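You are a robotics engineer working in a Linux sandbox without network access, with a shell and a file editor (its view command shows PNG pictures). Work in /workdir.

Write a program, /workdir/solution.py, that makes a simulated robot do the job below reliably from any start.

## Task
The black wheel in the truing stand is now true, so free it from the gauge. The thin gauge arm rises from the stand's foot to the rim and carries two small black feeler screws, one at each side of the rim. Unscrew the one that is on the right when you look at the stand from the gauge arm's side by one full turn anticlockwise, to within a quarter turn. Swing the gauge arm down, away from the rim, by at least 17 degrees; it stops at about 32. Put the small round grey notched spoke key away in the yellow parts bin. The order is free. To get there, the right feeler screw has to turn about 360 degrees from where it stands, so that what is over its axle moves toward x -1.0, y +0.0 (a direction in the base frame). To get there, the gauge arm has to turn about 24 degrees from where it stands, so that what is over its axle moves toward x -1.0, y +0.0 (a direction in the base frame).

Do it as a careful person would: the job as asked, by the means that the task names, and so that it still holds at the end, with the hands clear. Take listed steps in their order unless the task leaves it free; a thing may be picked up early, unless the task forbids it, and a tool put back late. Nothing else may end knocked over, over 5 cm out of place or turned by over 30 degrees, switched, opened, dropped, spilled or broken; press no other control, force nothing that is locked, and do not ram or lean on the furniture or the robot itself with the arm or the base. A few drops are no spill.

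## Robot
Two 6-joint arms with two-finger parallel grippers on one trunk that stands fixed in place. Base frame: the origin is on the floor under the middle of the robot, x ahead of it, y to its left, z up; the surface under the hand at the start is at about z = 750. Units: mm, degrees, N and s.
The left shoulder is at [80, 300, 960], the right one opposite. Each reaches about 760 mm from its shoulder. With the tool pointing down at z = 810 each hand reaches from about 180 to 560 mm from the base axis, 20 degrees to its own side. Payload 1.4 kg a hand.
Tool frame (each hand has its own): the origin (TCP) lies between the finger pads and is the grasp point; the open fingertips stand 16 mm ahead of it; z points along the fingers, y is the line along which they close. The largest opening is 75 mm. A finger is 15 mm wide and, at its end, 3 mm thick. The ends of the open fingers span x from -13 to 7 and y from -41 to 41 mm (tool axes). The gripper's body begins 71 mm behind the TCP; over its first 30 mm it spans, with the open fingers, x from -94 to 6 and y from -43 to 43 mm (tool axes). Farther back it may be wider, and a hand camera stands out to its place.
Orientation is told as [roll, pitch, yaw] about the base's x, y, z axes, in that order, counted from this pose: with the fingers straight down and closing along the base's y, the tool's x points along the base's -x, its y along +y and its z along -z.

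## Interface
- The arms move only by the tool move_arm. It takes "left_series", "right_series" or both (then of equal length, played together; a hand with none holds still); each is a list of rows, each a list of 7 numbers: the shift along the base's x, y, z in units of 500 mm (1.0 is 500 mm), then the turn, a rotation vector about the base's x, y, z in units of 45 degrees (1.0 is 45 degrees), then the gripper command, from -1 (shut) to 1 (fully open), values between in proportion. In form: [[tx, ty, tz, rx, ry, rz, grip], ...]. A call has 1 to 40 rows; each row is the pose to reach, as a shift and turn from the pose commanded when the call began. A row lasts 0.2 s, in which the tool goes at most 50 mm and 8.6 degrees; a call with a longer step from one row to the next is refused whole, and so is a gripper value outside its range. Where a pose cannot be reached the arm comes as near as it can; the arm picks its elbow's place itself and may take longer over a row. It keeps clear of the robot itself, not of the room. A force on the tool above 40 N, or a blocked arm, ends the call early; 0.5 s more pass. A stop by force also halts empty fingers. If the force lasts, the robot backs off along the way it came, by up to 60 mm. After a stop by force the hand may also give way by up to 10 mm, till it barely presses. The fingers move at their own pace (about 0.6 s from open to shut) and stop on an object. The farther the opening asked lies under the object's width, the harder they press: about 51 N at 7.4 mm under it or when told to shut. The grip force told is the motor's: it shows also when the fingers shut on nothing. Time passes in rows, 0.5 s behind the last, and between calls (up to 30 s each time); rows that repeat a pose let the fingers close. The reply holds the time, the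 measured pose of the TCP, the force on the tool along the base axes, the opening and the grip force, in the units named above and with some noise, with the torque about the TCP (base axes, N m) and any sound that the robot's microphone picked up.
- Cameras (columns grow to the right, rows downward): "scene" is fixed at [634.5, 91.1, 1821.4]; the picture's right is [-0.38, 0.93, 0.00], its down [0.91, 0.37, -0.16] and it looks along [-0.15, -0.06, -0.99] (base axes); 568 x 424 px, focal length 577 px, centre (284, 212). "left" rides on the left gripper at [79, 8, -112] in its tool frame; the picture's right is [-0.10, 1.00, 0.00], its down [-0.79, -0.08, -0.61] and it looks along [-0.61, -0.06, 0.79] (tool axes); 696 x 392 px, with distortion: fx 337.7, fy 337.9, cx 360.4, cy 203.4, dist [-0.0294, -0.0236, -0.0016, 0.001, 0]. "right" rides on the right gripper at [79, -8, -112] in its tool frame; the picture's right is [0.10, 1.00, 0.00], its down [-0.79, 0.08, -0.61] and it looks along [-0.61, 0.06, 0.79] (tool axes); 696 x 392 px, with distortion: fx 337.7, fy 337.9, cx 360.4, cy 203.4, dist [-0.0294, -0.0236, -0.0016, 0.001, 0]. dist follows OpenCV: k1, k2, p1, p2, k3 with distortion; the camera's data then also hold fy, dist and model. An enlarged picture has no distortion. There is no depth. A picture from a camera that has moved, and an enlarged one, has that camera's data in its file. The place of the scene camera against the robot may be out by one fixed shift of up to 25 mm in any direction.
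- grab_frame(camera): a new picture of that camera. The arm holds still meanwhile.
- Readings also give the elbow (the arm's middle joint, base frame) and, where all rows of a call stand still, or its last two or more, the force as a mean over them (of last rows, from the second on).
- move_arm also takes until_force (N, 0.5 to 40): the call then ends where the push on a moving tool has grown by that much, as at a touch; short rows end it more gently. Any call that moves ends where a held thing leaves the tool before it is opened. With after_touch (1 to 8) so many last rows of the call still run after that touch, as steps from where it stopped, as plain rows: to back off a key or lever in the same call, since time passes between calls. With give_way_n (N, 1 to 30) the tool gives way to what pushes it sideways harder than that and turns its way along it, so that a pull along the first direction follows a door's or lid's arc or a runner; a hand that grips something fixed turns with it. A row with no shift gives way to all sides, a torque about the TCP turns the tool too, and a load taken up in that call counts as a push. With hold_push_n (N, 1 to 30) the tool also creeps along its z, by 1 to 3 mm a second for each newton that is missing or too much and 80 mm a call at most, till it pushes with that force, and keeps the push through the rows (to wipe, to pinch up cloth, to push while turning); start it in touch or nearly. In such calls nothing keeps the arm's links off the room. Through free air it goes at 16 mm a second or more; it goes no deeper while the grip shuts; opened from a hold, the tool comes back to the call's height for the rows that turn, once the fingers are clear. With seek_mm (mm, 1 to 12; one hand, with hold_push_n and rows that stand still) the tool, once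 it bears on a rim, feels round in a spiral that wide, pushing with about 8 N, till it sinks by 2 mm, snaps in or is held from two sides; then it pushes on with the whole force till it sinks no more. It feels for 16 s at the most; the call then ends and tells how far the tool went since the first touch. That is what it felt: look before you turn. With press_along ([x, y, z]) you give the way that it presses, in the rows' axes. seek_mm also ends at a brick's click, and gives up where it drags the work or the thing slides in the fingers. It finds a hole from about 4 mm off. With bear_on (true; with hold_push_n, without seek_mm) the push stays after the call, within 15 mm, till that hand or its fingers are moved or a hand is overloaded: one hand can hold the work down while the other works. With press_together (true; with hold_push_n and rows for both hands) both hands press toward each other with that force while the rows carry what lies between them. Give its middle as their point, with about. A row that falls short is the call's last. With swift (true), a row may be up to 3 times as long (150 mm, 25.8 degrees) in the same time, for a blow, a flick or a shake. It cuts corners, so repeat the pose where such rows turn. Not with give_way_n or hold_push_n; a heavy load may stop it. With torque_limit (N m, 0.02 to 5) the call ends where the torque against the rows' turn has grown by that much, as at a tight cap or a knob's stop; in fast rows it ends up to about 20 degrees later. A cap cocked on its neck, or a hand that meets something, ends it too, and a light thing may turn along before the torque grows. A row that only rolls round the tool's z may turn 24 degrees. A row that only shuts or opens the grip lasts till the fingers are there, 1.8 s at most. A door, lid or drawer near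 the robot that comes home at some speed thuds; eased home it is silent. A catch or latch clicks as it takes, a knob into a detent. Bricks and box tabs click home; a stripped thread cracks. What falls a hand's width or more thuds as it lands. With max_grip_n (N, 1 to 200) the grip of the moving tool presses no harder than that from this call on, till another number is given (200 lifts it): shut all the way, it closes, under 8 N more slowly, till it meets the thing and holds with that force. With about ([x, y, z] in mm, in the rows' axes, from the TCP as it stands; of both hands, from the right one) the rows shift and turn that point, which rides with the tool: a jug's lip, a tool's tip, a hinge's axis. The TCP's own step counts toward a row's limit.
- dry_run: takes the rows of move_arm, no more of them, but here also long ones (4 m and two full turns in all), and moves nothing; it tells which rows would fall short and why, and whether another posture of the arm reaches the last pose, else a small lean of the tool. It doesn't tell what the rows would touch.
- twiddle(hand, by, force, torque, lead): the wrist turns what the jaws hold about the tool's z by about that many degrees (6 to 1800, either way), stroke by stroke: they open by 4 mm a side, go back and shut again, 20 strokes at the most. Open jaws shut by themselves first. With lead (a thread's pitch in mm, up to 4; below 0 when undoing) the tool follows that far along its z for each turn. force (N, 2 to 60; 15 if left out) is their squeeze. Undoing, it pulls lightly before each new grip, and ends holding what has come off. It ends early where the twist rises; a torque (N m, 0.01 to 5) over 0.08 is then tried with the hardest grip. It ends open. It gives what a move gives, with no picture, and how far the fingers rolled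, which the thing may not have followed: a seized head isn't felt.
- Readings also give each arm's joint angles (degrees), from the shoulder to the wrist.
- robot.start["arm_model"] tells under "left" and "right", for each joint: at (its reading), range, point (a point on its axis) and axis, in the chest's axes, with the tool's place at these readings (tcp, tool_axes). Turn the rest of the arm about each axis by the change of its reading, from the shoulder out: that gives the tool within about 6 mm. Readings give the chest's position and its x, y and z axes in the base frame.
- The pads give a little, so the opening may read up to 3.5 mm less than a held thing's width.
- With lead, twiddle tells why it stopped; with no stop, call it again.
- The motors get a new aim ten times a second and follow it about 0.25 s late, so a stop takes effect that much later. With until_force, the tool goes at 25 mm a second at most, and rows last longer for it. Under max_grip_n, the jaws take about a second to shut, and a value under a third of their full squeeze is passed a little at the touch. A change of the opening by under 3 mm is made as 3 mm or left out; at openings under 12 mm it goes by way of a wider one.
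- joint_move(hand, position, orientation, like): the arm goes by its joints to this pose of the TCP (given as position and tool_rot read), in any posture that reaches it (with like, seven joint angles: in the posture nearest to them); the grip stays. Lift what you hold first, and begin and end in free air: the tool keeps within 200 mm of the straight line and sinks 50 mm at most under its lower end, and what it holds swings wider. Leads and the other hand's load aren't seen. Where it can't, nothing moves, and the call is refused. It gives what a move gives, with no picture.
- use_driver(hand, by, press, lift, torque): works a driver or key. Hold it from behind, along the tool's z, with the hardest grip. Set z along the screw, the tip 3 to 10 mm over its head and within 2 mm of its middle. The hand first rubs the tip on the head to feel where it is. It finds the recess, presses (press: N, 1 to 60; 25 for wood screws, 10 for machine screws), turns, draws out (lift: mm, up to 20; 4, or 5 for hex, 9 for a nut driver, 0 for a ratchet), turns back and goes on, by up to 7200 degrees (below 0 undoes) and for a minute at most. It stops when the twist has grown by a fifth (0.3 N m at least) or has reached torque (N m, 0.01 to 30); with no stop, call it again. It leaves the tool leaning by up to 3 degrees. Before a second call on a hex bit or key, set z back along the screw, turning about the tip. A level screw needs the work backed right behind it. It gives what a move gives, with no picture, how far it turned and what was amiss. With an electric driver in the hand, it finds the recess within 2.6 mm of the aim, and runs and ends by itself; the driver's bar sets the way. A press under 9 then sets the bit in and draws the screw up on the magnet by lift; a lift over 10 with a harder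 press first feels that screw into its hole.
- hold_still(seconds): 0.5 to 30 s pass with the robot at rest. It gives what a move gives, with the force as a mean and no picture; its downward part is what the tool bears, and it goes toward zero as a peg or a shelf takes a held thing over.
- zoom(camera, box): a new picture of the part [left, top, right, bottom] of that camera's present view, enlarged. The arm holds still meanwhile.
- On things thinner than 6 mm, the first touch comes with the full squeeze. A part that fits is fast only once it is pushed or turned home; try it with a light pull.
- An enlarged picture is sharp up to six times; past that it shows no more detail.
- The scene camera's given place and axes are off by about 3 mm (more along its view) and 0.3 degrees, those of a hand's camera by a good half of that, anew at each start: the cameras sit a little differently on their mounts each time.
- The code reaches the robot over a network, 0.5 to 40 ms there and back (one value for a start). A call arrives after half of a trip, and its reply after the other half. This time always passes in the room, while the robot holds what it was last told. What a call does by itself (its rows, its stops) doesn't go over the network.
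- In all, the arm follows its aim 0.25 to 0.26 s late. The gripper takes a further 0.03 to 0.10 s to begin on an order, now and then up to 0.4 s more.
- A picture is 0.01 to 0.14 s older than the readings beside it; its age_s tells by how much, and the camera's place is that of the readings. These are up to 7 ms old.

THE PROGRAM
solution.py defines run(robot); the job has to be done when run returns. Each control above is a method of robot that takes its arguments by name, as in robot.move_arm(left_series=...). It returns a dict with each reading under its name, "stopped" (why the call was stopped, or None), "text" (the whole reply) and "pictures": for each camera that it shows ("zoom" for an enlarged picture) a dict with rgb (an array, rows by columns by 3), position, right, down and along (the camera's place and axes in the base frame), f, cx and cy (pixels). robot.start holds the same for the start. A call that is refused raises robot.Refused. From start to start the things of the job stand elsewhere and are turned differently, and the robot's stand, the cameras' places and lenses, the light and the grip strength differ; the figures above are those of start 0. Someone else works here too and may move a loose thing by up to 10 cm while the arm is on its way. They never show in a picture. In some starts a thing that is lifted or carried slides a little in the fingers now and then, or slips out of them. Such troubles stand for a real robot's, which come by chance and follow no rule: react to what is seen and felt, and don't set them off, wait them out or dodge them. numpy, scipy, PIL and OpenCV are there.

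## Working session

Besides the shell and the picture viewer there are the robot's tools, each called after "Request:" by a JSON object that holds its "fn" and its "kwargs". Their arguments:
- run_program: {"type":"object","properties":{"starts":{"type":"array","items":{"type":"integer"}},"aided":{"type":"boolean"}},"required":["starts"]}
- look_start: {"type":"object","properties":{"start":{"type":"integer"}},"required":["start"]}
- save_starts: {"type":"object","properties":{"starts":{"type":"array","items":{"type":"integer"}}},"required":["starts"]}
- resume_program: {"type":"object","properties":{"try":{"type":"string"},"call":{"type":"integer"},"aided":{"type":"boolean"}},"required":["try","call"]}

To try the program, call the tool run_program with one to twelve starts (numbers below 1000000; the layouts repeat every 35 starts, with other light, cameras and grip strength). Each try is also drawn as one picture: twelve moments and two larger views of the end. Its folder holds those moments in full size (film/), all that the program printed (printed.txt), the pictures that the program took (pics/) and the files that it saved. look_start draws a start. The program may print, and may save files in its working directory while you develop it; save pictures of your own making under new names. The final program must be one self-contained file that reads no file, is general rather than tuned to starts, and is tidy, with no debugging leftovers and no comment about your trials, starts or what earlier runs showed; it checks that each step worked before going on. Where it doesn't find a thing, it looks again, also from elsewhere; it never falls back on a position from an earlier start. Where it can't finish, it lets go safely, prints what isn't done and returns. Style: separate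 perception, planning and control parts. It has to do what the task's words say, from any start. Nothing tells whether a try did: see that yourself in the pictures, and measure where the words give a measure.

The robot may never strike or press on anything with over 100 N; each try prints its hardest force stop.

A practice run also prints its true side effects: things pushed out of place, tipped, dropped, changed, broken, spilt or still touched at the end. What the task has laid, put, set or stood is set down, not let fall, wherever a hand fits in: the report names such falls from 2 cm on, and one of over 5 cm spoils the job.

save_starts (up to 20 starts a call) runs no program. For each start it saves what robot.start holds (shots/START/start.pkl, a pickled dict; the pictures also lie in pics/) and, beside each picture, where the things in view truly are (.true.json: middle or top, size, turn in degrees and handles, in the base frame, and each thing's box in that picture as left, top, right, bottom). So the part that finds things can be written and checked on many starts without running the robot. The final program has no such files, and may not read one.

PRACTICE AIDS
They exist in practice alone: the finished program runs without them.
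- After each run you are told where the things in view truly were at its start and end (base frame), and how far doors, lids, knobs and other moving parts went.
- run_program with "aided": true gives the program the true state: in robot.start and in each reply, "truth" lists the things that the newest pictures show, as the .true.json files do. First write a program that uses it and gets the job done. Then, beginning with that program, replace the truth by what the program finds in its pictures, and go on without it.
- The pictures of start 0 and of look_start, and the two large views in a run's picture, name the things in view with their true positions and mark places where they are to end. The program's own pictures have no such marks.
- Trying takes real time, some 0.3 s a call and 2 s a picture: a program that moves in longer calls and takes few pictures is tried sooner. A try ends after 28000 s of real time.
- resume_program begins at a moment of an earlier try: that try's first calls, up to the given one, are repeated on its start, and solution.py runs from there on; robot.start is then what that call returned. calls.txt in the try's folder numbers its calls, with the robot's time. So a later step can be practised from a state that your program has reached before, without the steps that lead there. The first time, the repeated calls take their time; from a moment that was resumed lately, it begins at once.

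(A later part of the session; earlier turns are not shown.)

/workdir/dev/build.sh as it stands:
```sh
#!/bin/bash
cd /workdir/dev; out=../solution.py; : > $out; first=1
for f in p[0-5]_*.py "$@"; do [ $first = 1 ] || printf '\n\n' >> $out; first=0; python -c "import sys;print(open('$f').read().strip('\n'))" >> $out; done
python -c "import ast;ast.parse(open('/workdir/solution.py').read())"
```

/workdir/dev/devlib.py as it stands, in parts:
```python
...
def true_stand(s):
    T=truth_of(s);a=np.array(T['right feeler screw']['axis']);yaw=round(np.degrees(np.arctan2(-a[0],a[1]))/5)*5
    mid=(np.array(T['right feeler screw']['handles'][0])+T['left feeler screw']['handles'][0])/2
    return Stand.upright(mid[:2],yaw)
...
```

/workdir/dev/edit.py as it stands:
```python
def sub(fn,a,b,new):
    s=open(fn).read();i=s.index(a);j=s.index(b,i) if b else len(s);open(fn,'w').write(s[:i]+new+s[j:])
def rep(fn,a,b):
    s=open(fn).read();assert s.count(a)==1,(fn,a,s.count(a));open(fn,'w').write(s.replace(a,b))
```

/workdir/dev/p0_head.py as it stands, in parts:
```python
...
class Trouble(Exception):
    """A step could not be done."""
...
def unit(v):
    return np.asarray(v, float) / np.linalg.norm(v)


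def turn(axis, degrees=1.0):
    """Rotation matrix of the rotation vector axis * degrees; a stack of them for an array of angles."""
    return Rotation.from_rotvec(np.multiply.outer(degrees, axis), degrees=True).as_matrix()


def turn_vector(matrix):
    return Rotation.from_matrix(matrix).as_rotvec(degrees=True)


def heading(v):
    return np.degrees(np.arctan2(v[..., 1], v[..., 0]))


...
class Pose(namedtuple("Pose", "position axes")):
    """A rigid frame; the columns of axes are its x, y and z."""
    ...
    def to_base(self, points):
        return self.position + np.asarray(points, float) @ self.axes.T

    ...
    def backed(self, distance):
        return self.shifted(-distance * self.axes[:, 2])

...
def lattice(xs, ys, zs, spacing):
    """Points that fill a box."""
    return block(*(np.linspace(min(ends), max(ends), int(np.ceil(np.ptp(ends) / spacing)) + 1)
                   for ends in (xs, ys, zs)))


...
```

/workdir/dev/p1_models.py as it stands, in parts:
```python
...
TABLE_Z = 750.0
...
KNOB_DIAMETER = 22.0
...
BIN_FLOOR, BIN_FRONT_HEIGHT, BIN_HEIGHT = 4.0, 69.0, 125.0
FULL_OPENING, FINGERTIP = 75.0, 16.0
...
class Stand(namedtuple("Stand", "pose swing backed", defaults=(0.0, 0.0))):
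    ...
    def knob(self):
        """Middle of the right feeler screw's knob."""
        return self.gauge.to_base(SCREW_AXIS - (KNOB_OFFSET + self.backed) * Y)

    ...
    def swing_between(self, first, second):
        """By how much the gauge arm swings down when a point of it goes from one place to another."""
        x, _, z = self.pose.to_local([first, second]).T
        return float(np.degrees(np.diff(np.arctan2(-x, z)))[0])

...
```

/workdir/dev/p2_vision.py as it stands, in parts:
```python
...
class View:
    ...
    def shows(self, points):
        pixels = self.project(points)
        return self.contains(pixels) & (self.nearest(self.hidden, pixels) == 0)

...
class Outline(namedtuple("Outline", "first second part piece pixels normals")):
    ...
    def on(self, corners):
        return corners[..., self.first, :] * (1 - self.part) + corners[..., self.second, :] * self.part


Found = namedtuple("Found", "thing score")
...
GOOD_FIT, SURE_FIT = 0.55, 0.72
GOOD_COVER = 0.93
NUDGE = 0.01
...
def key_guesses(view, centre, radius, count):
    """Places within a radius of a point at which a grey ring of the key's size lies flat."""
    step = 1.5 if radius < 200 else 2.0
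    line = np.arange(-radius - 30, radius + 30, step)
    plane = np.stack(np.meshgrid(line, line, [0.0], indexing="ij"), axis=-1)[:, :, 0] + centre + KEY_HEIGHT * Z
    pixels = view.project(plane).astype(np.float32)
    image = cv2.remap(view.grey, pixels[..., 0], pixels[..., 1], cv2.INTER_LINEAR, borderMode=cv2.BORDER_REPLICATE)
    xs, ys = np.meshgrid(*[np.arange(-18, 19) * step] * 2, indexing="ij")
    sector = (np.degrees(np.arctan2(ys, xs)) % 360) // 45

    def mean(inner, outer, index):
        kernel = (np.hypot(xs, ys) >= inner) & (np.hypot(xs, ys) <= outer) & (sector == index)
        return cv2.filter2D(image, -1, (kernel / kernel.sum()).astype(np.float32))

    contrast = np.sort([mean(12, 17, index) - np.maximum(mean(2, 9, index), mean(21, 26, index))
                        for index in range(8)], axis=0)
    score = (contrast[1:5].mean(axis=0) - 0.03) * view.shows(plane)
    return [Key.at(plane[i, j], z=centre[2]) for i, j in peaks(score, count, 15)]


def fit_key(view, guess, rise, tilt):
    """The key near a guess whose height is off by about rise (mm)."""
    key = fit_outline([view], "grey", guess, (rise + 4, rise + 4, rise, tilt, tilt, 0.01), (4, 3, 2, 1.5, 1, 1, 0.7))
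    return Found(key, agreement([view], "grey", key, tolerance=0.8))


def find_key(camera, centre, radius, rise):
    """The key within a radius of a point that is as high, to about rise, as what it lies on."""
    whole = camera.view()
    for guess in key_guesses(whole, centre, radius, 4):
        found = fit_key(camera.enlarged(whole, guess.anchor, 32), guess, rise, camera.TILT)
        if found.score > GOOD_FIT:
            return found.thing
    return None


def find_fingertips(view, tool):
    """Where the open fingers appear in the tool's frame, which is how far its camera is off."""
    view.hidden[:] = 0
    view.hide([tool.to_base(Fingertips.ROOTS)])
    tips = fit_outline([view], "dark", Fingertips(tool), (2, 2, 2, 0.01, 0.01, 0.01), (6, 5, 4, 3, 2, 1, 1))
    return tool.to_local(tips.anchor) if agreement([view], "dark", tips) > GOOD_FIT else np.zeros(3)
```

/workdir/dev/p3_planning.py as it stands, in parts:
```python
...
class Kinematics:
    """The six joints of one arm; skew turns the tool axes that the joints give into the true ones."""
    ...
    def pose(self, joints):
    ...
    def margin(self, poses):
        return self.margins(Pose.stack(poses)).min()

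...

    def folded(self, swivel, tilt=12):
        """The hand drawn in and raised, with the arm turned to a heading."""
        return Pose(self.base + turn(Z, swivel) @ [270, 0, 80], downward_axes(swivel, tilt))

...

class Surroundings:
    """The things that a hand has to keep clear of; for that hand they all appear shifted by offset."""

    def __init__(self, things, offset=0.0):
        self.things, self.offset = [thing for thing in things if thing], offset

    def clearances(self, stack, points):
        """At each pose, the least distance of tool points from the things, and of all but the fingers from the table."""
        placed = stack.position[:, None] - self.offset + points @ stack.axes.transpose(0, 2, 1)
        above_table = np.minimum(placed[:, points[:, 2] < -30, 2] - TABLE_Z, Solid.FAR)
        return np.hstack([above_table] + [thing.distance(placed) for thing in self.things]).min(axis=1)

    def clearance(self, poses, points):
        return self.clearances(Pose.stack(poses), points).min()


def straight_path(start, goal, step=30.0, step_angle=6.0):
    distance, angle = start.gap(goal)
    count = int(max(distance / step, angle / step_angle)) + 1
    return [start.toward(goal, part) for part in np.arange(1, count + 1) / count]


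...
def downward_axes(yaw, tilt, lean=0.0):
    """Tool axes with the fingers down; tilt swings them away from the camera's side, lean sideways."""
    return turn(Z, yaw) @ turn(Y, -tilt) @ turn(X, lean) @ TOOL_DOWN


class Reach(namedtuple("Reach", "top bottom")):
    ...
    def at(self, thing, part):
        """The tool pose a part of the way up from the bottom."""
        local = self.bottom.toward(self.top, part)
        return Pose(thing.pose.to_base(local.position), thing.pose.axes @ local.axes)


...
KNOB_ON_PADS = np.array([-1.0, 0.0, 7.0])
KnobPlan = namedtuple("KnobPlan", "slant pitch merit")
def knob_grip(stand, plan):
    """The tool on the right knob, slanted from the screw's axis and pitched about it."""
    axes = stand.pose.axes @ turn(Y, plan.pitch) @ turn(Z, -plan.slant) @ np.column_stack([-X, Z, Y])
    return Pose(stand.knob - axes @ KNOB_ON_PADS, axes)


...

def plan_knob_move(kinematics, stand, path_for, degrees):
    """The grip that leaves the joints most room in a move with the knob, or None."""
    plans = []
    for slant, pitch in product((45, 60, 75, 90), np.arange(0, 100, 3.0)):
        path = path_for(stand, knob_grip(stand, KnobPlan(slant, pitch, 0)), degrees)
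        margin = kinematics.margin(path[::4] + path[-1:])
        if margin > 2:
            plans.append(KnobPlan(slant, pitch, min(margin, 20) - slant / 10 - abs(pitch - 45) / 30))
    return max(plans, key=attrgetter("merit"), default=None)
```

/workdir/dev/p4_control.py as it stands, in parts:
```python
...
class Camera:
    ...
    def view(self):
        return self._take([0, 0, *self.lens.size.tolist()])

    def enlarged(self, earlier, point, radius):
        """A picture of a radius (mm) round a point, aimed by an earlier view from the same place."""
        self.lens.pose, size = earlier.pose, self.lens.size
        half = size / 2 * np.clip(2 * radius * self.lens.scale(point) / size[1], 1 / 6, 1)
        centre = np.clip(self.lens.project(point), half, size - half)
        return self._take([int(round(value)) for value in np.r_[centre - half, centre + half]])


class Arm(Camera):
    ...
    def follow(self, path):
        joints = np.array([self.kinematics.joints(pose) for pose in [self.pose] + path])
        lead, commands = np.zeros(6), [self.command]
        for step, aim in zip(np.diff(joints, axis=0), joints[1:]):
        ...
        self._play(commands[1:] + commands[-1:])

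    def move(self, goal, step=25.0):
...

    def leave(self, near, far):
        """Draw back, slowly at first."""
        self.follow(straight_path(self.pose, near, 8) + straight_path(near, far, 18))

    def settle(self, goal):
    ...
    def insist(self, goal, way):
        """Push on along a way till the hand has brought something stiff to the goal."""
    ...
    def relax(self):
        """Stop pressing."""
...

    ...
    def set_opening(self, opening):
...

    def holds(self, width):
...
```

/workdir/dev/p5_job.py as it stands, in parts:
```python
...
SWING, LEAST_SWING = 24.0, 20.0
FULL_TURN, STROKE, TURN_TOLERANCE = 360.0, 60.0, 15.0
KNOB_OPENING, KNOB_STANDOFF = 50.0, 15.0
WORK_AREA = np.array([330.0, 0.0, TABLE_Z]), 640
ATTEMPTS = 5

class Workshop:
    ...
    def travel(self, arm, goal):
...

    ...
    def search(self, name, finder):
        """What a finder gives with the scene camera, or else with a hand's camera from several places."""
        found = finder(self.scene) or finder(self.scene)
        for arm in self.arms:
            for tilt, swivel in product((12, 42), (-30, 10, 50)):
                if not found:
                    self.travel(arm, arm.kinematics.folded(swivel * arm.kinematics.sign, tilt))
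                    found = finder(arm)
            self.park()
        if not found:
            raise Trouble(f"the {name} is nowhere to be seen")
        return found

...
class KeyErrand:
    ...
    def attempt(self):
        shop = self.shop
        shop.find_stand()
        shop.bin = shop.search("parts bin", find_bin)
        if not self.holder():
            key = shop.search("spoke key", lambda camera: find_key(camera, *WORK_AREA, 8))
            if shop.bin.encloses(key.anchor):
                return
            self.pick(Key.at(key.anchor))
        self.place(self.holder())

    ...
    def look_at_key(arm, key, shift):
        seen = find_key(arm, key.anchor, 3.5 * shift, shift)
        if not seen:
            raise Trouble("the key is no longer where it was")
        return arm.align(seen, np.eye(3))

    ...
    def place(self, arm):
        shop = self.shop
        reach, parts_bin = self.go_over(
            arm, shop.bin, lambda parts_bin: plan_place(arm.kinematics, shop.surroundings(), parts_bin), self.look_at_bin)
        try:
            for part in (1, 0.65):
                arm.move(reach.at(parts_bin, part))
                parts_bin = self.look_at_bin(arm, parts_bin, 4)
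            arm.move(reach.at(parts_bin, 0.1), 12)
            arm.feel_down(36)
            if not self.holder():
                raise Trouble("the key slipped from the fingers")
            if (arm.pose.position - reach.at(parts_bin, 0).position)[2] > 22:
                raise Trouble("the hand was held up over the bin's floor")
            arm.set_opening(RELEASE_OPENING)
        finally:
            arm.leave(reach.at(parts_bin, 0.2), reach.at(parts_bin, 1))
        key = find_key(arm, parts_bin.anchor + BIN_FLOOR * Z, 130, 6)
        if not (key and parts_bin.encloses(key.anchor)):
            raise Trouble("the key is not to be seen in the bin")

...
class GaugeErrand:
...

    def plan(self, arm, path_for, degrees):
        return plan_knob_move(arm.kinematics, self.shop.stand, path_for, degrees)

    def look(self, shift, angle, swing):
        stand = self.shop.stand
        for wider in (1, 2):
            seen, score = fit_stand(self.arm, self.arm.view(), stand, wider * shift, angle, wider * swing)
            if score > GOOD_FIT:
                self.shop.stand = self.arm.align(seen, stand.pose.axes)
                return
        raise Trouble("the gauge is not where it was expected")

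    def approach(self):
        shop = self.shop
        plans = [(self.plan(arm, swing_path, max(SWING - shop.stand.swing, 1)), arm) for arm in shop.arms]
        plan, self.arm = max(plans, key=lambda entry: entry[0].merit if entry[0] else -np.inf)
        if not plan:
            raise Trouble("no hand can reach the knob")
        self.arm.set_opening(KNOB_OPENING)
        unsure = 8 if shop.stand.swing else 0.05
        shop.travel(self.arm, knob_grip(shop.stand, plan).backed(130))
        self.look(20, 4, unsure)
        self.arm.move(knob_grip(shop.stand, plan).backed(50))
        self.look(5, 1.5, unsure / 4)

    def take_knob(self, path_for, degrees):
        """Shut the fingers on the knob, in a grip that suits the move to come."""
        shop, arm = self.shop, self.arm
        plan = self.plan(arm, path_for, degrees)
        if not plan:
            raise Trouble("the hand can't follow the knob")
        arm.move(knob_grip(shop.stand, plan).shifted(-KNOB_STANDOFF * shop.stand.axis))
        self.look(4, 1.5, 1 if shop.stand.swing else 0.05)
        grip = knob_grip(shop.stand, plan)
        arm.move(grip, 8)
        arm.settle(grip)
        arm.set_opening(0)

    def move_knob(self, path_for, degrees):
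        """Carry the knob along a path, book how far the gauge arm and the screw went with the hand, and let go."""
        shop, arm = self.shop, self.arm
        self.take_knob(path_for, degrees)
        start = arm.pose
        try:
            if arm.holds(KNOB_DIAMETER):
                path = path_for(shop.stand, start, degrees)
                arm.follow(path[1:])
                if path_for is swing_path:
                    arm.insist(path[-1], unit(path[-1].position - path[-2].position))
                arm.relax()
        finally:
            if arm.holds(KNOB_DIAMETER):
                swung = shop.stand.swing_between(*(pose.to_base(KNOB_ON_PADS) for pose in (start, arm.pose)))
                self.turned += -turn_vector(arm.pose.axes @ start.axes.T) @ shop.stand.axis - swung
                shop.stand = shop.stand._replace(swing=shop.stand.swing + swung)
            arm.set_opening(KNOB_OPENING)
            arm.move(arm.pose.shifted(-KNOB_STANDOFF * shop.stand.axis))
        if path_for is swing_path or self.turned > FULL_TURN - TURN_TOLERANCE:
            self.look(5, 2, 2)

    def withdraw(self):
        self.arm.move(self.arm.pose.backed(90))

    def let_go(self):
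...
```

```bash
cd /workdir/dev; mkdir -p old/c5; cp p*.py old/c5/; cat > e7.py <<'E'
exec(open('edit.py').read())
# ---- key search
rep('p2_vision.py','GOOD_COVER = 0.93','GOOD_KEY, SURE_KEY = 0.62, 0.8\nGOOD_COVER = 0.93')
rep('p2_vision.py','    step = 1.5 if radius < 200 else 2.0\n','    step = 1.5\n')
sub('p2_vision.py','def find_key(','def find_fingertips','''def key_near(camera, view, centre, radius, rise):
    """The best key within a radius of a point that is as high, to about rise, as what it lies on."""
    best = Found(None, GOOD_KEY)
    for guess in key_guesses(view, centre, radius, 3):
        best = max(best, fit_key(camera.enlarged(view, guess.anchor, 32), guess, rise, camera.TILT), key=score_of)
        if best.score > SURE_KEY:
            break
    return best


def find_key(camera, first):
    """The key anywhere on the table in a camera's view, sought tile by tile from a first place outward."""
    whole = camera.view()
    tiles = lattice((200, 800), (-800, 800), [TABLE_Z], 200)
    best = Found(None, GOOD_KEY)
    for tile in sorted(tiles, key=lambda tile: np.linalg.norm(tile - first)):
        if best.score < SURE_KEY and whole.shows(tile + lattice((-80, 80), (-80, 80), [0], 80)).any():
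            best = max(best, key_near(camera, camera.enlarged(whole, tile, 170), tile, 100, 8), key=score_of)
    return best.thing


''')
# ---- planning
sub('p3_planning.py','    def folded(','class Surroundings','''    def folded(self, swivel, tilt=12, out=270, up=80):
        """The hand drawn in and raised, with the arm turned to a heading."""
        return Pose(self.base + turn(Z, swivel) @ [out, 0, up], downward_axes(swivel, tilt))

    def parked(self):
        return self.folded(90 * self.sign)

    def lookouts(self):
        """Poses from which the hand's camera sees the near and the far parts of the table."""
        swivels = self.sign * np.array([-30, 10, 50])
        return [self.folded(swivel, 0, 220, 35) for swivel in swivels] + [self.folded(swivel, 36) for swivel in swivels]


''')
rep('p3_planning.py','''def plan_knob_move(kinematics, stand, path_for, degrees):''','''def retreat_path(stand, grip, distance):
    return straight_path(grip, grip.backed(distance), 10)


def plan_knob_move(kinematics, stand, path_for, amount):''')
rep('p3_planning.py','KnobPlan(slant, pitch, 0)), degrees)','KnobPlan(slant, pitch, 0)), amount)')
# ---- control
rep('p4_control.py','''        """Draw back, slowly at first."""
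        self.follow(straight_path(self.pose, near, 8) + straight_path(near, far, 18))
''','''        """Draw back, slowly at first, and all the way even if the move is stopped once."""
        try:
            self.follow(straight_path(self.pose, near, 8) + straight_path(near, far, 18))
        except Trouble:
            self.move(far, 12)
''')
# ---- job
rep('p5_job.py','WORK_AREA = np.array([330.0, 0.0, TABLE_Z]), 640\n','')
rep('p5_job.py','KNOB_OPENING, KNOB_STANDOFF = 50.0, 15.0','KNOB_OPENING, KNOB_STANDOFF, VIEWING_DISTANCE = 50.0, 15.0, 130.0')
rep('p5_job.py','''            for tilt, swivel in product((12, 42), (-30, 10, 50)):
                if not found:
                    self.travel(arm, arm.kinematics.folded(swivel * arm.kinematics.sign, tilt))
''','''            for lookout in arm.kinematics.lookouts():
                if not found:
                    self.travel(arm, lookout)
''')
rep('p5_job.py','''            key = shop.search("spoke key", lambda camera: find_key(camera, *WORK_AREA, 8))
''','''            between = (shop.bin.anchor + shop.stand.knob) / 2 * [0.8, 1, 1]
            key = shop.search("spoke key", partial(find_key, first=between))
''')
rep('p5_job.py','seen = find_key(arm, key.anchor, 3.5 * shift, shift)','seen = key_near(arm, arm.view(), key.anchor, 3.5 * shift, shift).thing')
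rep('p5_job.py','key = find_key(arm, parts_bin.anchor + BIN_FLOOR * Z, 130, 6)','key = key_near(arm, arm.view(), reach.at(parts_bin, 0).to_base(FINGERTIP * Z), 50, 6).thing')
sub('p5_job.py','    def plan(self, arm','    def look(self, shift','''    def plan(self, path_for, amount):
        plan = plan_knob_move(self.arm.kinematics, self.shop.stand, path_for, amount)
        if not plan:
            raise Trouble("the hand can't follow the knob")
        return plan

''')
sub('p5_job.py','    def approach(self):','    def take_knob','''    def approach(self):
        shop = self.shop

        def suitability(arm):
            plan = plan_knob_move(arm.kinematics, shop.stand, swing_path, max(SWING - shop.stand.swing, 1))
            return plan.merit if plan else -np.inf

        self.arm = max(shop.arms, key=suitability)
        plan = self.plan(retreat_path, VIEWING_DISTANCE)
        self.arm.set_opening(KNOB_OPENING)
        shop.travel(self.arm, knob_grip(shop.stand, plan).backed(VIEWING_DISTANCE))
        self.look(20, 4, 8)
        self.arm.move(knob_grip(shop.stand, plan).backed(50))
        self.look(5, 1.5, 2)

''')
rep('p5_job.py','''        plan = self.plan(arm, path_for, degrees)
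        if not plan:
            raise Trouble("the hand can't follow the knob")
        arm.move(knob''','''        plan = self.plan(path_for, degrees)
        arm.move(knob''')
rep('p5_job.py','self.look(4, 1.5, 1 if shop.stand.swing else 0.05)','self.look(4, 1.5, 1)')
rep('p5_job.py','''        stand = self.shop.stand
        for wider in (1, 2):
''','''        """Find the gauge anew with the hand's camera, given by how much its place, axes and swing may be off."""
        stand = self.shop.stand
        swing = swing if stand.swing else 0.05
        for wider in (1, 2):
''')
sub('p5_job.py','        start = arm.pose\n        try:','            arm.set_opening(KNOB_OPENING)\n            arm.move(arm.pose.shifted','''        start, gripped = arm.pose, arm.holds(KNOB_DIAMETER)
        try:
            if gripped:
                path = path_for(shop.stand, start, degrees)
                arm.follow(path[1:])
                if path_for is swing_path:
                    arm.insist(path[-1], unit(path[-1].position - path[-2].position))
                arm.relax()
        finally:
            if gripped:
                swung = shop.stand.swing_between(*(pose.to_base(KNOB_ON_PADS) for pose in (start, arm.pose)))
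                self.turned += -turn_vector(arm.pose.axes @ start.axes.T) @ shop.stand.axis - swung
                shop.stand = shop.stand._replace(swing=shop.stand.swing + swung)
''')
rep('p5_job.py','''        self.arm.move(self.arm.pose.backed(90))
''','''        plan = self.plan(retreat_path, VIEWING_DISTANCE)
        self.arm.move(knob_grip(self.shop.stand, plan).backed(VIEWING_DISTANCE))
''')
E
python e7.py; cat > t_ret.py <<'E'
exec(open('/workdir/dev/devlib.py').read())
for s in range(35):
    st=true_stand(s);K=Kinematics(1 if s==2 else -1);out=[]
    for sw in (0,24):
        S=st._replace(swing=sw)
        for pf,am in ((retreat_path,130),(swing_path,24) if sw==0 else (unscrew_path,60)):
            p=plan_knob_move(K,S,pf,am);out.append(p and tuple(int(x) for x in p))
    print(s,st.knob[:2].astype(int),out)
K=Kinematics(1);print([int(K.margin([p])) for p in K.lookouts()])
E
python t_ret.py
```

```text
0 [663  -8] [(45, 15, 14), (45, 21, 13), (45, 15, 14), (45, 51, 5)]
1 [663 -58] [(45, 24, 14), (45, 24, 14), (45, 21, 14), (45, 57, 9)]
2 [546 392] [(90, 39, 10), (90, 45, 11), (90, 45, 11), (90, 66, 10)]
3 [663 -58] [(45, 24, 14), (45, 24, 14), (45, 21, 14), (45, 57, 9)]
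4 [663 -58] [(45, 24, 14), (45, 24, 14), (45, 21, 14), (45, 57, 9)]
5 [613  -8] [(45, 15, 14), (45, 27, 11), (45, 15, 14), (45, 57, 3)]
6 [ 663 -108] [(45, 30, 15), (45, 27, 14), (45, 45, 15), (45, 60, 13)]
7 [613  -8] [(45, 15, 14), (45, 27, 11), (45, 15, 14), (45, 57, 3)]
8 [ 663 -108] [(45, 30, 15), (45, 27, 14), (45, 45, 15), (45, 60, 13)]
9 [663 -58] [(45, 24, 14), (45, 24, 14), (45, 21, 14), (45, 57, 9)]
10 [ 613 -108] [(45, 45, 15), (45, 45, 15), (45, 45, 15), (45, 69, 14)]
11 [663 -58] [(45, 24, 14), (45, 24, 14), (45, 21, 14), (45, 57, 9)]
12 [663  -8] [(45, 15, 14), (45, 21, 13), (45, 15, 14), (45, 51, 5)]
13 [663  -8] [(45, 15, 14), (45, 21, 13), (45, 15, 14), (45, 51, 5)]
14 [ 663 -108] [(45, 30, 15), (45, 27, 14), (45, 45, 15), (45, 60, 13)]
15 [ 713 -108] [(60, 18, 13), (75, 24, 10), (45, 42, 15), (45, 48, 9)]
16 [613  -8] [(45, 15, 14), (45, 27, 11), (45, 15, 14), (45, 57, 3)]
17 [713 -58] [(60, 15, 13), (75, 21, 9), (45, 21, 14), (45, 48, 9)]
18 [ 613 -108] [(45, 45, 15), (45, 45, 15), (45, 45, 15), (45, 69, 14)]
19 [613 -58] [(45, 21, 14), (45, 30, 13), (45, 18, 14), (45, 63, 7)]
20 [613 -58] [(45, 21, 14), (45, 30, 13), (45, 18, 14), (45, 63, 7)]
21 [563 -58] [(45, 21, 14), (45, 36, 12), (45, 15, 14), (45, 66, 6)]
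22 [663  -8] [(45, 15, 14), (45, 21, 13), (45, 15, 14), (45, 51, 5)]
23 [713 -58] [(60, 15, 13), (75, 21, 9), (45, 21, 14), (45, 48, 9)]
24 [ 663 -108] [(45, 30, 15), (45, 27, 14), (45, 45, 15), (45, 60, 13)]
25 [663 -58] [(45, 24, 14), (45, 24, 14), (45, 21, 14), (45, 57, 9)]
26 [663  -8] [(45, 15, 14), (45, 21, 13), (45, 15, 14), (45, 51, 5)]
27 [663  -8] [(45, 15, 14), (45, 21, 13), (45, 15, 14), (45, 51, 5)]
28 [663 -58] [(45, 24, 14), (45, 24, 14), (45, 21, 14), (45, 57, 9)]
29 [613 -58] [(45, 21, 14), (45, 30, 13), (45, 18, 14), (45, 63, 7)]
30 [613 -58] [(45, 21, 14), (45, 30, 13), (45, 18, 14), (45, 63, 7)]
31 [663 -58] [(45, 24, 14), (45, 24, 14), (45, 21, 14), (45, 57, 9)]
32 [613 -58] [(45, 21, 14), (45, 30, 13), (45, 18, 14), (45, 63, 7)]
33 [563 -58] [(45, 21, 14), (45, 36, 12), (45, 15, 14), (45, 66, 6)]
34 [ 613 -108] [(45, 45, 15), (45, 45, 15), (45, 45, 15), (45, 69, 14)]
[9, 9, 9, 34, 34, 34]
```

```bash
cd /workdir/dev; python - <<'E'
exec(open('edit.py').read())
rep('p5_job.py','''            between = (shop.bin.anchor + shop.stand.knob) / 2 * [0.8, 1, 1]
''','')
rep('p5_job.py','first=between','first=shop.bin.anchor')
E
./build.sh dbg.py
```

```text
(no output)
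```

Request:
{"fn": "run_program", "kwargs": {"starts": [37,50,52,58,62,44,48,40]}}

```text
start 37: the program ran to its end; ended at 201 s after 192 calls; force stops 0; side effects: none; picture: runs/014_start37/film.png
truly, at the start (base frame, mm): right feeler screw middle [545.0, 394.0, 1020.0], turned to -0.0 degrees (shut 2160.0, open -1440.0); gauge arm middle [554.0, 488.0, 916.0], turned to 0.5 degrees (shut 0.0, open 32.0); round spoke key middle [250.0, 393.0, 753.0], turned 67.0 degrees; yellow parts bin middle [243.0, 595.0, 813.0], turned -51.0 degrees; axle washer middle [251.0, 586.0, 756.0], turned -51.0 degrees; axle washer middle [263.0, 626.0, 756.0], turned -51.0 degrees; axle washer middle [302.0, 603.0, 756.0], turned -51.0 degrees; narrow clear bag middle [472.0, 580.0, 772.0]; left feeler screw middle [478.0, 460.0, 1025.0], turned to 0.0 degrees (shut 2160.0, open -1440.0); purple hanger packet middle [422.0, 847.0, 758.0], turned -129.0 degrees; left handwheel middle [541.0, 669.0, 1106.0], turned to 0.0 degrees (shut 540.0, open -5400.0); truing stand middle [641.0, 589.0, 937.0], turned -45.0 degrees
truly, at the end (base frame, mm): right feeler screw middle [509.0, 357.0, 946.0], turned to -366.0 degrees (shut 2160.0, open -1440.0); gauge arm middle [541.0, 475.0, 875.0], turned to 21.4 degrees (shut 0.0, open 32.0); round spoke key middle [203.0, 556.0, 757.0], turned 83.0 degrees; yellow parts bin middle [244.0, 595.0, 812.0], turned -51.0 degrees; axle washer middle [252.0, 586.0, 755.0], turned -51.0 degrees; axle washer middle [263.0, 626.0, 755.0], turned -51.0 degrees; axle washer middle [302.0, 603.0, 755.0], turned -51.0 degrees; left feeler screw middle [441.0, 423.0, 951.0], turned to 0.0 degrees (shut 2160.0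, open -1440.0)
truly, parts that move: right feeler screw turns from 2160 (shut) to -1440 (open) degrees: -0 at the start, -366 to 0.2 on the way, -366 at the end; gauge arm turns from 0 (shut) to 32 (open) degrees: 0.5 at the start, 0.5 to 21.4 on the way, 21.4 at the end; left feeler screw turns from 2160 (shut) to -1440 (open) degrees: 0 at the start, 0 to 0 on the way, 0 at the end; left handwheel turns from 540 (shut) to -5400 (open) degrees: 0 at the start, 0 to 0 on the way, 0 at the end; left axle cup slides from 3 (shut) to -30 (open) mm: 0 at the start, 0 to 0 on the way, 0 at the end; left feeler tip slides from 6 (shut) to -4 (open) mm: 0 at the start, 0 to 0 on the way, 0 at the end; spoke nipple turns from 720 (shut) to -900 (open) degrees: -15 at the start, -15 to -15 on the way, -15 at the end; spoke nipple turns from 720 (shut) to -900 (open) degrees: -190 at the start, -190 to -190 on the way, -190 at the end
pics 75 cpu 17 ['EXC attempt Trouble("the left arm didn\'t get there: a pose is out of reach")']

start 50: the program ran to its end; ended at 202 s after 155 calls; force stops 0; side effects: none; picture: runs/014_start50/film.png
truly, at the start (base frame, mm): right feeler screw middle [714.0, -107.0, 1020.0], turned to -0.0 degrees (shut 2160.0, open -1440.0); gauge arm middle [787.0, -47.0, 916.0], turned to 0.5 degrees (shut 0.0, open 32.0); round spoke key middle [508.0, 99.0, 753.0], turned 56.0 degrees; yellow parts bin middle [646.0, 257.0, 812.0], turned 172.0 degrees; axle washer middle [609.0, 212.0, 755.0], turned 172.0 degrees; axle washer middle [634.0, 259.0, 755.0], turned 172.0 degrees; axle washer middle [653.0, 221.0, 755.0], turned 172.0 degrees; axle washer middle [671.0, 188.0, 755.0], turned 172.0 degrees; left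 feeler screw middle [713.0, -13.0, 1025.0], turned to 0.0 degrees (shut 2160.0, open -1440.0)
truly, at the end (base frame, mm): right feeler screw middle [658.0, -103.0, 942.0], turned to -365.3 degrees (shut 2160.0, open -1440.0); gauge arm middle [765.0, -44.0, 873.0], turned to 22.4 degrees (shut 0.0, open 32.0); round spoke key middle [685.0, 260.0, 757.0], turned 55.0 degrees; yellow parts bin middle [646.0, 257.0, 812.0], turned 172.0 degrees
truly, parts that move: right feeler screw turns from 2160 (shut) to -1440 (open) degrees: -0 at the start, -365.3 to 1.6 on the way, -365.3 at the end; gauge arm turns from 0 (shut) to 32 (open) degrees: 0.5 at the start, 0.5 to 22.4 on the way, 22.4 at the end; left feeler screw turns from 2160 (shut) to -1440 (open) degrees: 0 at the start, 0 to 0 on the way, 0 at the end; spoke nipple turns from 720 (shut) to -900 (open) degrees: 0 at the start, 0 to 0 on the way, 0 at the end; spoke nipple turns from 720 (shut) to -900 (open) degrees: 0 at the start, 0 to 0 on the way, 0 at the end; spoke nipple turns from 720 (shut) to -900 (open) degrees: 0 at the start, 0 to 0 on the way, 0 at the end; left handwheel turns from 540 (shut) to -5400 (open) degrees: 0 at the start, 0 to 0 on the way, 0 at the end; left axle cup slides from 3 (shut) to -30 (open) mm: 0 at the start, 0 to 0 on the way, 0 at the end
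pics 45 cpu 19 []

start 52: the program ran to its end; ended at 295 s after 209 calls; force stops 0; side effects: none; picture: runs/014_start52/film.png
truly, at the start (base frame, mm): right feeler screw middle [714.0, -57.0, 1020.0], turned to -0.0 degrees (shut 2160.0, open -1440.0); gauge arm middle [787.0, 3.0, 916.0], turned to 0.5 degrees (shut 0.0, open 32.0); round spoke key middle [545.0, 121.0, 753.0], turned -154.0 degrees; yellow parts bin middle [639.0, 320.0, 812.0], turned 65.0 degrees; axle washer middle [565.0, 316.0, 755.0], turned 65.0 degrees; axle washer middle [602.0, 324.0, 755.0], turned 65.0 degrees; axle washer middle [607.0, 369.0, 755.0], turned 65.0 degrees; axle washer middle [644.0, 331.0, 755.0], turned 65.0 degrees; left feeler screw middle [713.0, 37.0, 1025.0], turned to 0.0 degrees (shut 2160.0, open -1440.0)
truly, at the end (base frame, mm): right feeler screw middle [653.0, -54.0, 937.0], turned to -352.6 degrees (shut 2160.0, open -1440.0); gauge arm middle [762.0, 5.0, 870.0], turned to 23.7 degrees (shut 0.0, open 32.0); round spoke key middle [545.0, 121.0, 753.0], turned -154.0 degrees; yellow parts bin middle [639.0, 320.0, 812.0], turned 65.0 degrees
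truly, parts that move: right feeler screw turns from 2160 (shut) to -1440 (open) degrees: -0 at the start, -352.6 to 0.2 on the way, -352.6 at the end; gauge arm turns from 0 (shut) to 32 (open) degrees: 0.5 at the start, 0.5 to 23.7 on the way, 23.7 at the end; left feeler screw turns from 2160 (shut) to -1440 (open) degrees: 0 at the start, 0 to 0 on the way, 0 at the end; spoke nipple turns from 720 (shut) to -900 (open) degrees: 0 at the start, -40 to 0 on the way, -40 at the end; left handwheel turns from 540 (shut) to -5400 (open) degrees: 0 at the start, 0 to 0 on the way, 0 at the end; left axle cup slides from 3 (shut) to -30 (open) mm: 0 at the start, 0 to 0 on the way, 0 at the end; wheel hub turns from 0 (shut) to 4 (open) degrees: 0.4 at the start, 0.4 to 0.4 on the way, 0.4 at the end; hub flanges turns from 0 (shut) to 4 (open) degrees: -0.3 at the start, -0.3 to -0.3 on the way, -0.3 at the end
Not done: the spoke key is not put away (the hand can't reach there)
pics 101 cpu 25 ['EXC attempt Trouble("the hand can\'t reach there")', 'EXC attempt Trouble("the hand can\'t reach there")', 'EXC attempt Trouble("the hand can\'t reach there")', 'EXC attempt Trouble("the hand can\'t reach there")', 'EXC attempt Trouble("the hand can\'t reach there")']

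start 58: the program ran to its end; ended at 221 s after 164 calls; force stops 0; side effects: none; picture: runs/014_start58/film.png
truly, at the start (base frame, mm): right feeler screw middle [714.0, -57.0, 1020.0], turned to -0.0 degrees (shut 2160.0, open -1440.0); gauge arm middle [787.0, 3.0, 916.0], turned to 0.5 degrees (shut 0.0, open 32.0); round spoke key middle [589.0, 82.0, 753.0], turned -108.0 degrees; yellow parts bin middle [641.0, 297.0, 812.0], turned -8.0 degrees; axle washer middle [615.0, 366.0, 755.0], turned -8.0 degrees; axle washer middle [634.0, 333.0, 755.0], turned -8.0 degrees; axle washer middle [653.0, 295.0, 755.0], turned -8.0 degrees; axle washer middle [678.0, 342.0, 755.0], turned -8.0 degrees; left feeler screw middle [713.0, 37.0, 1025.0], turned to 0.0 degrees (shut 2160.0, open -1440.0); narrow clear bag middle [794.0, 126.0, 772.0]
truly, at the end (base frame, mm): right feeler screw middle [659.0, -53.0, 947.0], turned to -353.4 degrees (shut 2160.0, open -1440.0); gauge arm middle [765.0, 6.0, 876.0], turned to 21.1 degrees (shut 0.0, open 32.0); round spoke key middle [680.0, 373.0, 757.0], turned 161.0 degrees; yellow parts bin middle [641.0, 297.0, 812.0], turned -8.0 degrees
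truly, parts that move: right feeler screw turns from 2160 (shut) to -1440 (open) degrees: -0 at the start, -353.4 to 0.6 on the way, -353.4 at the end; gauge arm turns from 0 (shut) to 32 (open) degrees: 0.5 at the start, 0.5 to 21.2 on the way, 21.1 at the end; left feeler screw turns from 2160 (shut) to -1440 (open) degrees: 0 at the start, 0 to 0 on the way, 0 at the end; spoke nipple turns from 720 (shut) to -900 (open) degrees: 0 at the start, 0 to 0 on the way, 0 at the end; spoke nipple turns from 720 (shut) to -900 (open) degrees: 0 at the start, 0 to 0 on the way, 0 at the end; spoke nipple turns from 720 (shut) to -900 (open) degrees: 0 at the start, 0 to 0 on the way, 0 at the end; left handwheel turns from 540 (shut) to -5400 (open) degrees: 0 at the start, 0 to 0 on the way, 0 at the end; left axle cup slides from 3 (shut) to -30 (open) mm: 0 at the start, 0 to 0 on the way, 0 at the end
pics 52 cpu 31 []

start 62: the program ran to its end; ended at 191 s after 161 calls; force stops 0; side effects: none; picture: runs/014_start62/film.png
truly, at the start (base frame, mm): gauge arm middle [737.0, 53.0, 916.0], turned to 0.5 degrees (shut 0.0, open 32.0); round spoke key middle [524.0, 213.0, 753.0], turned 18.0 degrees; yellow parts bin middle [577.0, 377.0, 812.0], turned 64.0 degrees; axle washer middle [503.0, 373.0, 755.0], turned 64.0 degrees; axle washer middle [540.0, 381.0, 755.0], turned 64.0 degrees; axle washer middle [545.0, 426.0, 755.0], turned 64.0 degrees; axle washer middle [582.0, 388.0, 755.0], turned 64.0 degrees; left feeler screw middle [663.0, 87.0, 1025.0], turned to 0.0 degrees (shut 2160.0, open -1440.0); narrow clear bag middle [744.0, 176.0, 772.0]; spoke nipple middle [702.0, 44.0, 981.0], turned to -15.0 degrees (shut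 720.0, open -900.0); thick cardboard core middle [799.0, -210.0, 787.0], turned -90.0 degrees
truly, at the end (base frame, mm): right feeler screw middle [605.0, -2.0, 934.0], turned to -352.1 degrees (shut 2160.0, open -1440.0); gauge arm middle [715.0, 57.0, 869.0], turned to 24.3 degrees (shut 0.0, open 32.0); round spoke key middle [506.0, 415.0, 757.0], turned -3.0 degrees; yellow parts bin middle [577.0, 377.0, 812.0], turned 64.0 degrees
truly, parts that move: gauge arm turns from 0 (shut) to 32 (open) degrees: 0.5 at the start, 0.5 to 24.5 on the way, 24.3 at the end; left feeler screw turns from 2160 (shut) to -1440 (open) degrees: 0 at the start, 0 to 0 on the way, 0 at the end; spoke nipple turns from 720 (shut) to -900 (open) degrees: -15 at the start, -15 to -15 on the way, -15 at the end; spoke nipple turns from 720 (shut) to -900 (open) degrees: 0 at the start, 0 to 0 on the way, 0 at the end; spoke nipple turns from 720 (shut) to -900 (open) degrees: -15 at the start, -15 to -15 on the way, -15 at the end; spoke nipple turns from 720 (shut) to -900 (open) degrees: 0 at the start, 0 to 0 on the way, 0 at the end; spoke nipple turns from 720 (shut) to -900 (open) degrees: 0 at the start, 0 to 0 on the way, 0 at the end; spoke nipple turns from 720 (shut) to -900 (open) degrees: 0 at the start, 0 to 0 on the way, 0 at the end
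pics 59 cpu 26 ["EXC attempt Trouble('the key is not to be seen in the bin')"]

start 44: the program ran to its end; ended at 194 s after 160 calls; force stops 0; side effects: none; picture: runs/014_start44/film.png
truly, at the start (base frame, mm): right feeler screw middle [664.0, -57.0, 1020.0], turned to -0.0 degrees (shut 2160.0, open -1440.0); gauge arm middle [737.0, 3.0, 916.0], turned to 0.5 degrees (shut 0.0, open 32.0); round spoke key middle [525.0, 124.0, 753.0], turned 22.0 degrees; yellow parts bin middle [597.0, 303.0, 812.0], turned 104.0 degrees; axle washer middle [542.0, 254.0, 755.0], turned 104.0 degrees; axle washer middle [594.0, 315.0, 755.0], turned 104.0 degrees; left feeler screw middle [663.0, 37.0, 1025.0], turned to 0.0 degrees (shut 2160.0, open -1440.0); narrow clear bag middle [744.0, 126.0, 772.0]; thick cardboard core middle [799.0, -260.0, 787.0], turned -90.0 degrees; spoke nipple middle [702.0, -6.0, 981.0], turned to -15.0 degrees (shut 720.0, open -900.0)
truly, at the end (base frame, mm): right feeler screw middle [609.0, -54.0, 945.0], turned to -354.1 degrees (shut 2160.0, open -1440.0); gauge arm middle [715.0, 5.0, 875.0], turned to 21.5 degrees (shut 0.0, open 32.0); round spoke key middle [521.0, 288.0, 757.0], turned 45.0 degrees; yellow parts bin middle [597.0, 303.0, 812.0], turned 104.0 degrees
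truly, parts that move: right feeler screw turns from 2160 (shut) to -1440 (open) degrees: -0 at the start, -354.1 to 0.9 on the way, -354.1 at the end; gauge arm turns from 0 (shut) to 32 (open) degrees: 0.5 at the start, 0.5 to 21.5 on the way, 21.5 at the end; left feeler screw turns from 2160 (shut) to -1440 (open) degrees: 0 at the start, 0 to 0 on the way, 0 at the end; spoke nipple turns from 720 (shut) to -900 (open) degrees: -15 at the start, -15 to -15 on the way, -15 at the end; spoke nipple turns from 720 (shut) to -900 (open) degrees: 0 at the start, 0 to 0 on the way, 0 at the end; spoke nipple turns from 720 (shut) to -900 (open) degrees: -15 at the start, -15 to -15 on the way, -15 at the end; spoke nipple turns from 720 (shut) to -900 (open) degrees: 0 at the start, 0 to 0 on the way, 0 at the end; spoke nipple turns from 720 (shut) to -900 (open) degrees: 0 at the start, 0 to 0 on the way, 0 at the end
pics 59 cpu 25 ["EXC attempt Trouble('the key is not to be seen in the bin')"]

start 48: the program ran to its end; ended at 197 s after 161 calls; force stops 0; side effects: none; picture: runs/014_start48/film.png
truly, at the start (base frame, mm): right feeler screw middle [664.0, -7.0, 1020.0], turned to -0.0 degrees (shut 2160.0, open -1440.0); gauge arm middle [737.0, 53.0, 916.0], turned to 0.5 degrees (shut 0.0, open 32.0); round spoke key middle [559.0, 202.0, 753.0], turned -99.0 degrees; yellow parts bin middle [614.0, 356.0, 812.0], turned 109.0 degrees; axle washer middle [564.0, 302.0, 755.0], turned 109.0 degrees; axle washer middle [557.0, 368.0, 755.0], turned 109.0 degrees; axle washer middle [585.0, 333.0, 755.0], turned 109.0 degrees; axle washer middle [610.0, 367.0, 755.0], turned 109.0 degrees; left feeler screw middle [663.0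, 87.0, 1025.0], turned to 0.0 degrees (shut 2160.0, open -1440.0); narrow clear bag middle [744.0, 176.0, 772.0]; spoke nipple middle [702.0, 44.0, 981.0], turned to -15.0 degrees (shut 720.0, open -900.0); thick cardboard core middle [799.0, -210.0, 787.0], turned -90.0 degrees
truly, at the end (base frame, mm): right feeler screw middle [604.0, -3.0, 935.0], turned to -366.6 degrees (shut 2160.0, open -1440.0); gauge arm middle [714.0, 56.0, 869.0], turned to 24.0 degrees (shut 0.0, open 32.0); round spoke key middle [537.0, 330.0, 757.0], turned 41.0 degrees; yellow parts bin middle [614.0, 356.0, 812.0], turned 109.0 degrees
truly, parts that move: right feeler screw turns from 2160 (shut) to -1440 (open) degrees: -0 at the start, -366.6 to 0.2 on the way, -366.6 at the end; gauge arm turns from 0 (shut) to 32 (open) degrees: 0.5 at the start, 0.5 to 24 on the way, 24 at the end; left feeler screw turns from 2160 (shut) to -1440 (open) degrees: 0 at the start, 0 to 0 on the way, 0 at the end; spoke nipple turns from 720 (shut) to -900 (open) degrees: -15 at the start, -15 to 0 on the way, -15 at the end; spoke nipple turns from 720 (shut) to -900 (open) degrees: 0 at the start, 0 to 0 on the way, 0 at the end; spoke nipple turns from 720 (shut) to -900 (open) degrees: -15 at the start, -15 to -15 on the way, -15 at the end; spoke nipple turns from 720 (shut) to -900 (open) degrees: 0 at the start, 0 to 0 on the way, 0 at the end; spoke nipple turns from 720 (shut) to -900 (open) degrees: 0 at the start, 0 to 0 on the way, 0 at the end
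pics 53 cpu 22 ["EXC attempt Trouble('the key is not to be seen in the bin')"]

start 40: the program ran to its end; ended at 178 s after 145 calls; force stops 0; side effects: none; picture: runs/014_start40/film.png
truly, at the start (base frame, mm): right feeler screw middle [614.0, -7.0, 1020.0], turned to -0.0 degrees (shut 2160.0, open -1440.0); gauge arm middle [687.0, 53.0, 916.0], turned to 0.5 degrees (shut 0.0, open 32.0); round spoke key middle [424.0, 136.0, 753.0], turned 36.0 degrees; yellow parts bin middle [540.0, 360.0, 812.0], turned -88.0 degrees; axle washer middle [540.0, 348.0, 755.0], turned -88.0 degrees; axle washer middle [591.0, 331.0, 755.0], turned -88.0 degrees; axle washer middle [604.0, 397.0, 755.0], turned -88.0 degrees; left feeler screw middle [613.0, 87.0, 1025.0], turned to 0.0 degrees (shut 2160.0, open -1440.0); narrow clear bag middle [694.0, 176.0, 772.0]; spoke nipple middle [652.0, 44.0, 981.0], turned to -15.0 degrees (shut 720.0, open -900.0); thick cardboard core middle [749.0, -210.0, 787.0], turned -90.0 degrees; spoke nipple middle [682.0, 42.0, 950.0], turned to -190.0 degrees (shut 720.0, open -900.0)
truly, at the end (base frame, mm): right feeler screw middle [553.0, -7.0, 939.0], turned to -361.6 degrees (shut 2160.0, open -1440.0); gauge arm middle [661.0, 53.0, 871.0], turned to 23.1 degrees (shut 0.0, open 32.0); round spoke key middle [474.0, 355.0, 757.0], turned 66.0 degrees; yellow parts bin middle [540.0, 360.0, 812.0], turned -88.0 degrees
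truly, parts that move: right feeler screw turns from 2160 (shut) to -1440 (open) degrees: -0 at the start, -361.6 to 0.5 on the way, -361.6 at the end; gauge arm turns from 0 (shut) to 32 (open) degrees: 0.5 at the start, 0.5 to 23.1 on the way, 23.1 at the end; left feeler screw turns from 2160 (shut) to -1440 (open) degrees: 0 at the start, 0 to 0 on the way, 0 at the end; spoke nipple turns from 720 (shut) to -900 (open) degrees: -15 at the start, -15 to -15 on the way, -15 at the end; spoke nipple turns from 720 (shut) to -900 (open) degrees: -190 at the start, -190 to -190 on the way, -190 at the end; spoke nipple turns from 720 (shut) to -900 (open) degrees: 0 at the start, 0 to 0 on the way, 0 at the end; spoke nipple turns from 720 (shut) to -900 (open) degrees: 0 at the start, 0 to 0 on the way, 0 at the end; left handwheel turns from 540 (shut) to -5400 (open) degrees: 0 at the start, 0 to 0 on the way, 0 at the end
pics 48 cpu 17 []
```

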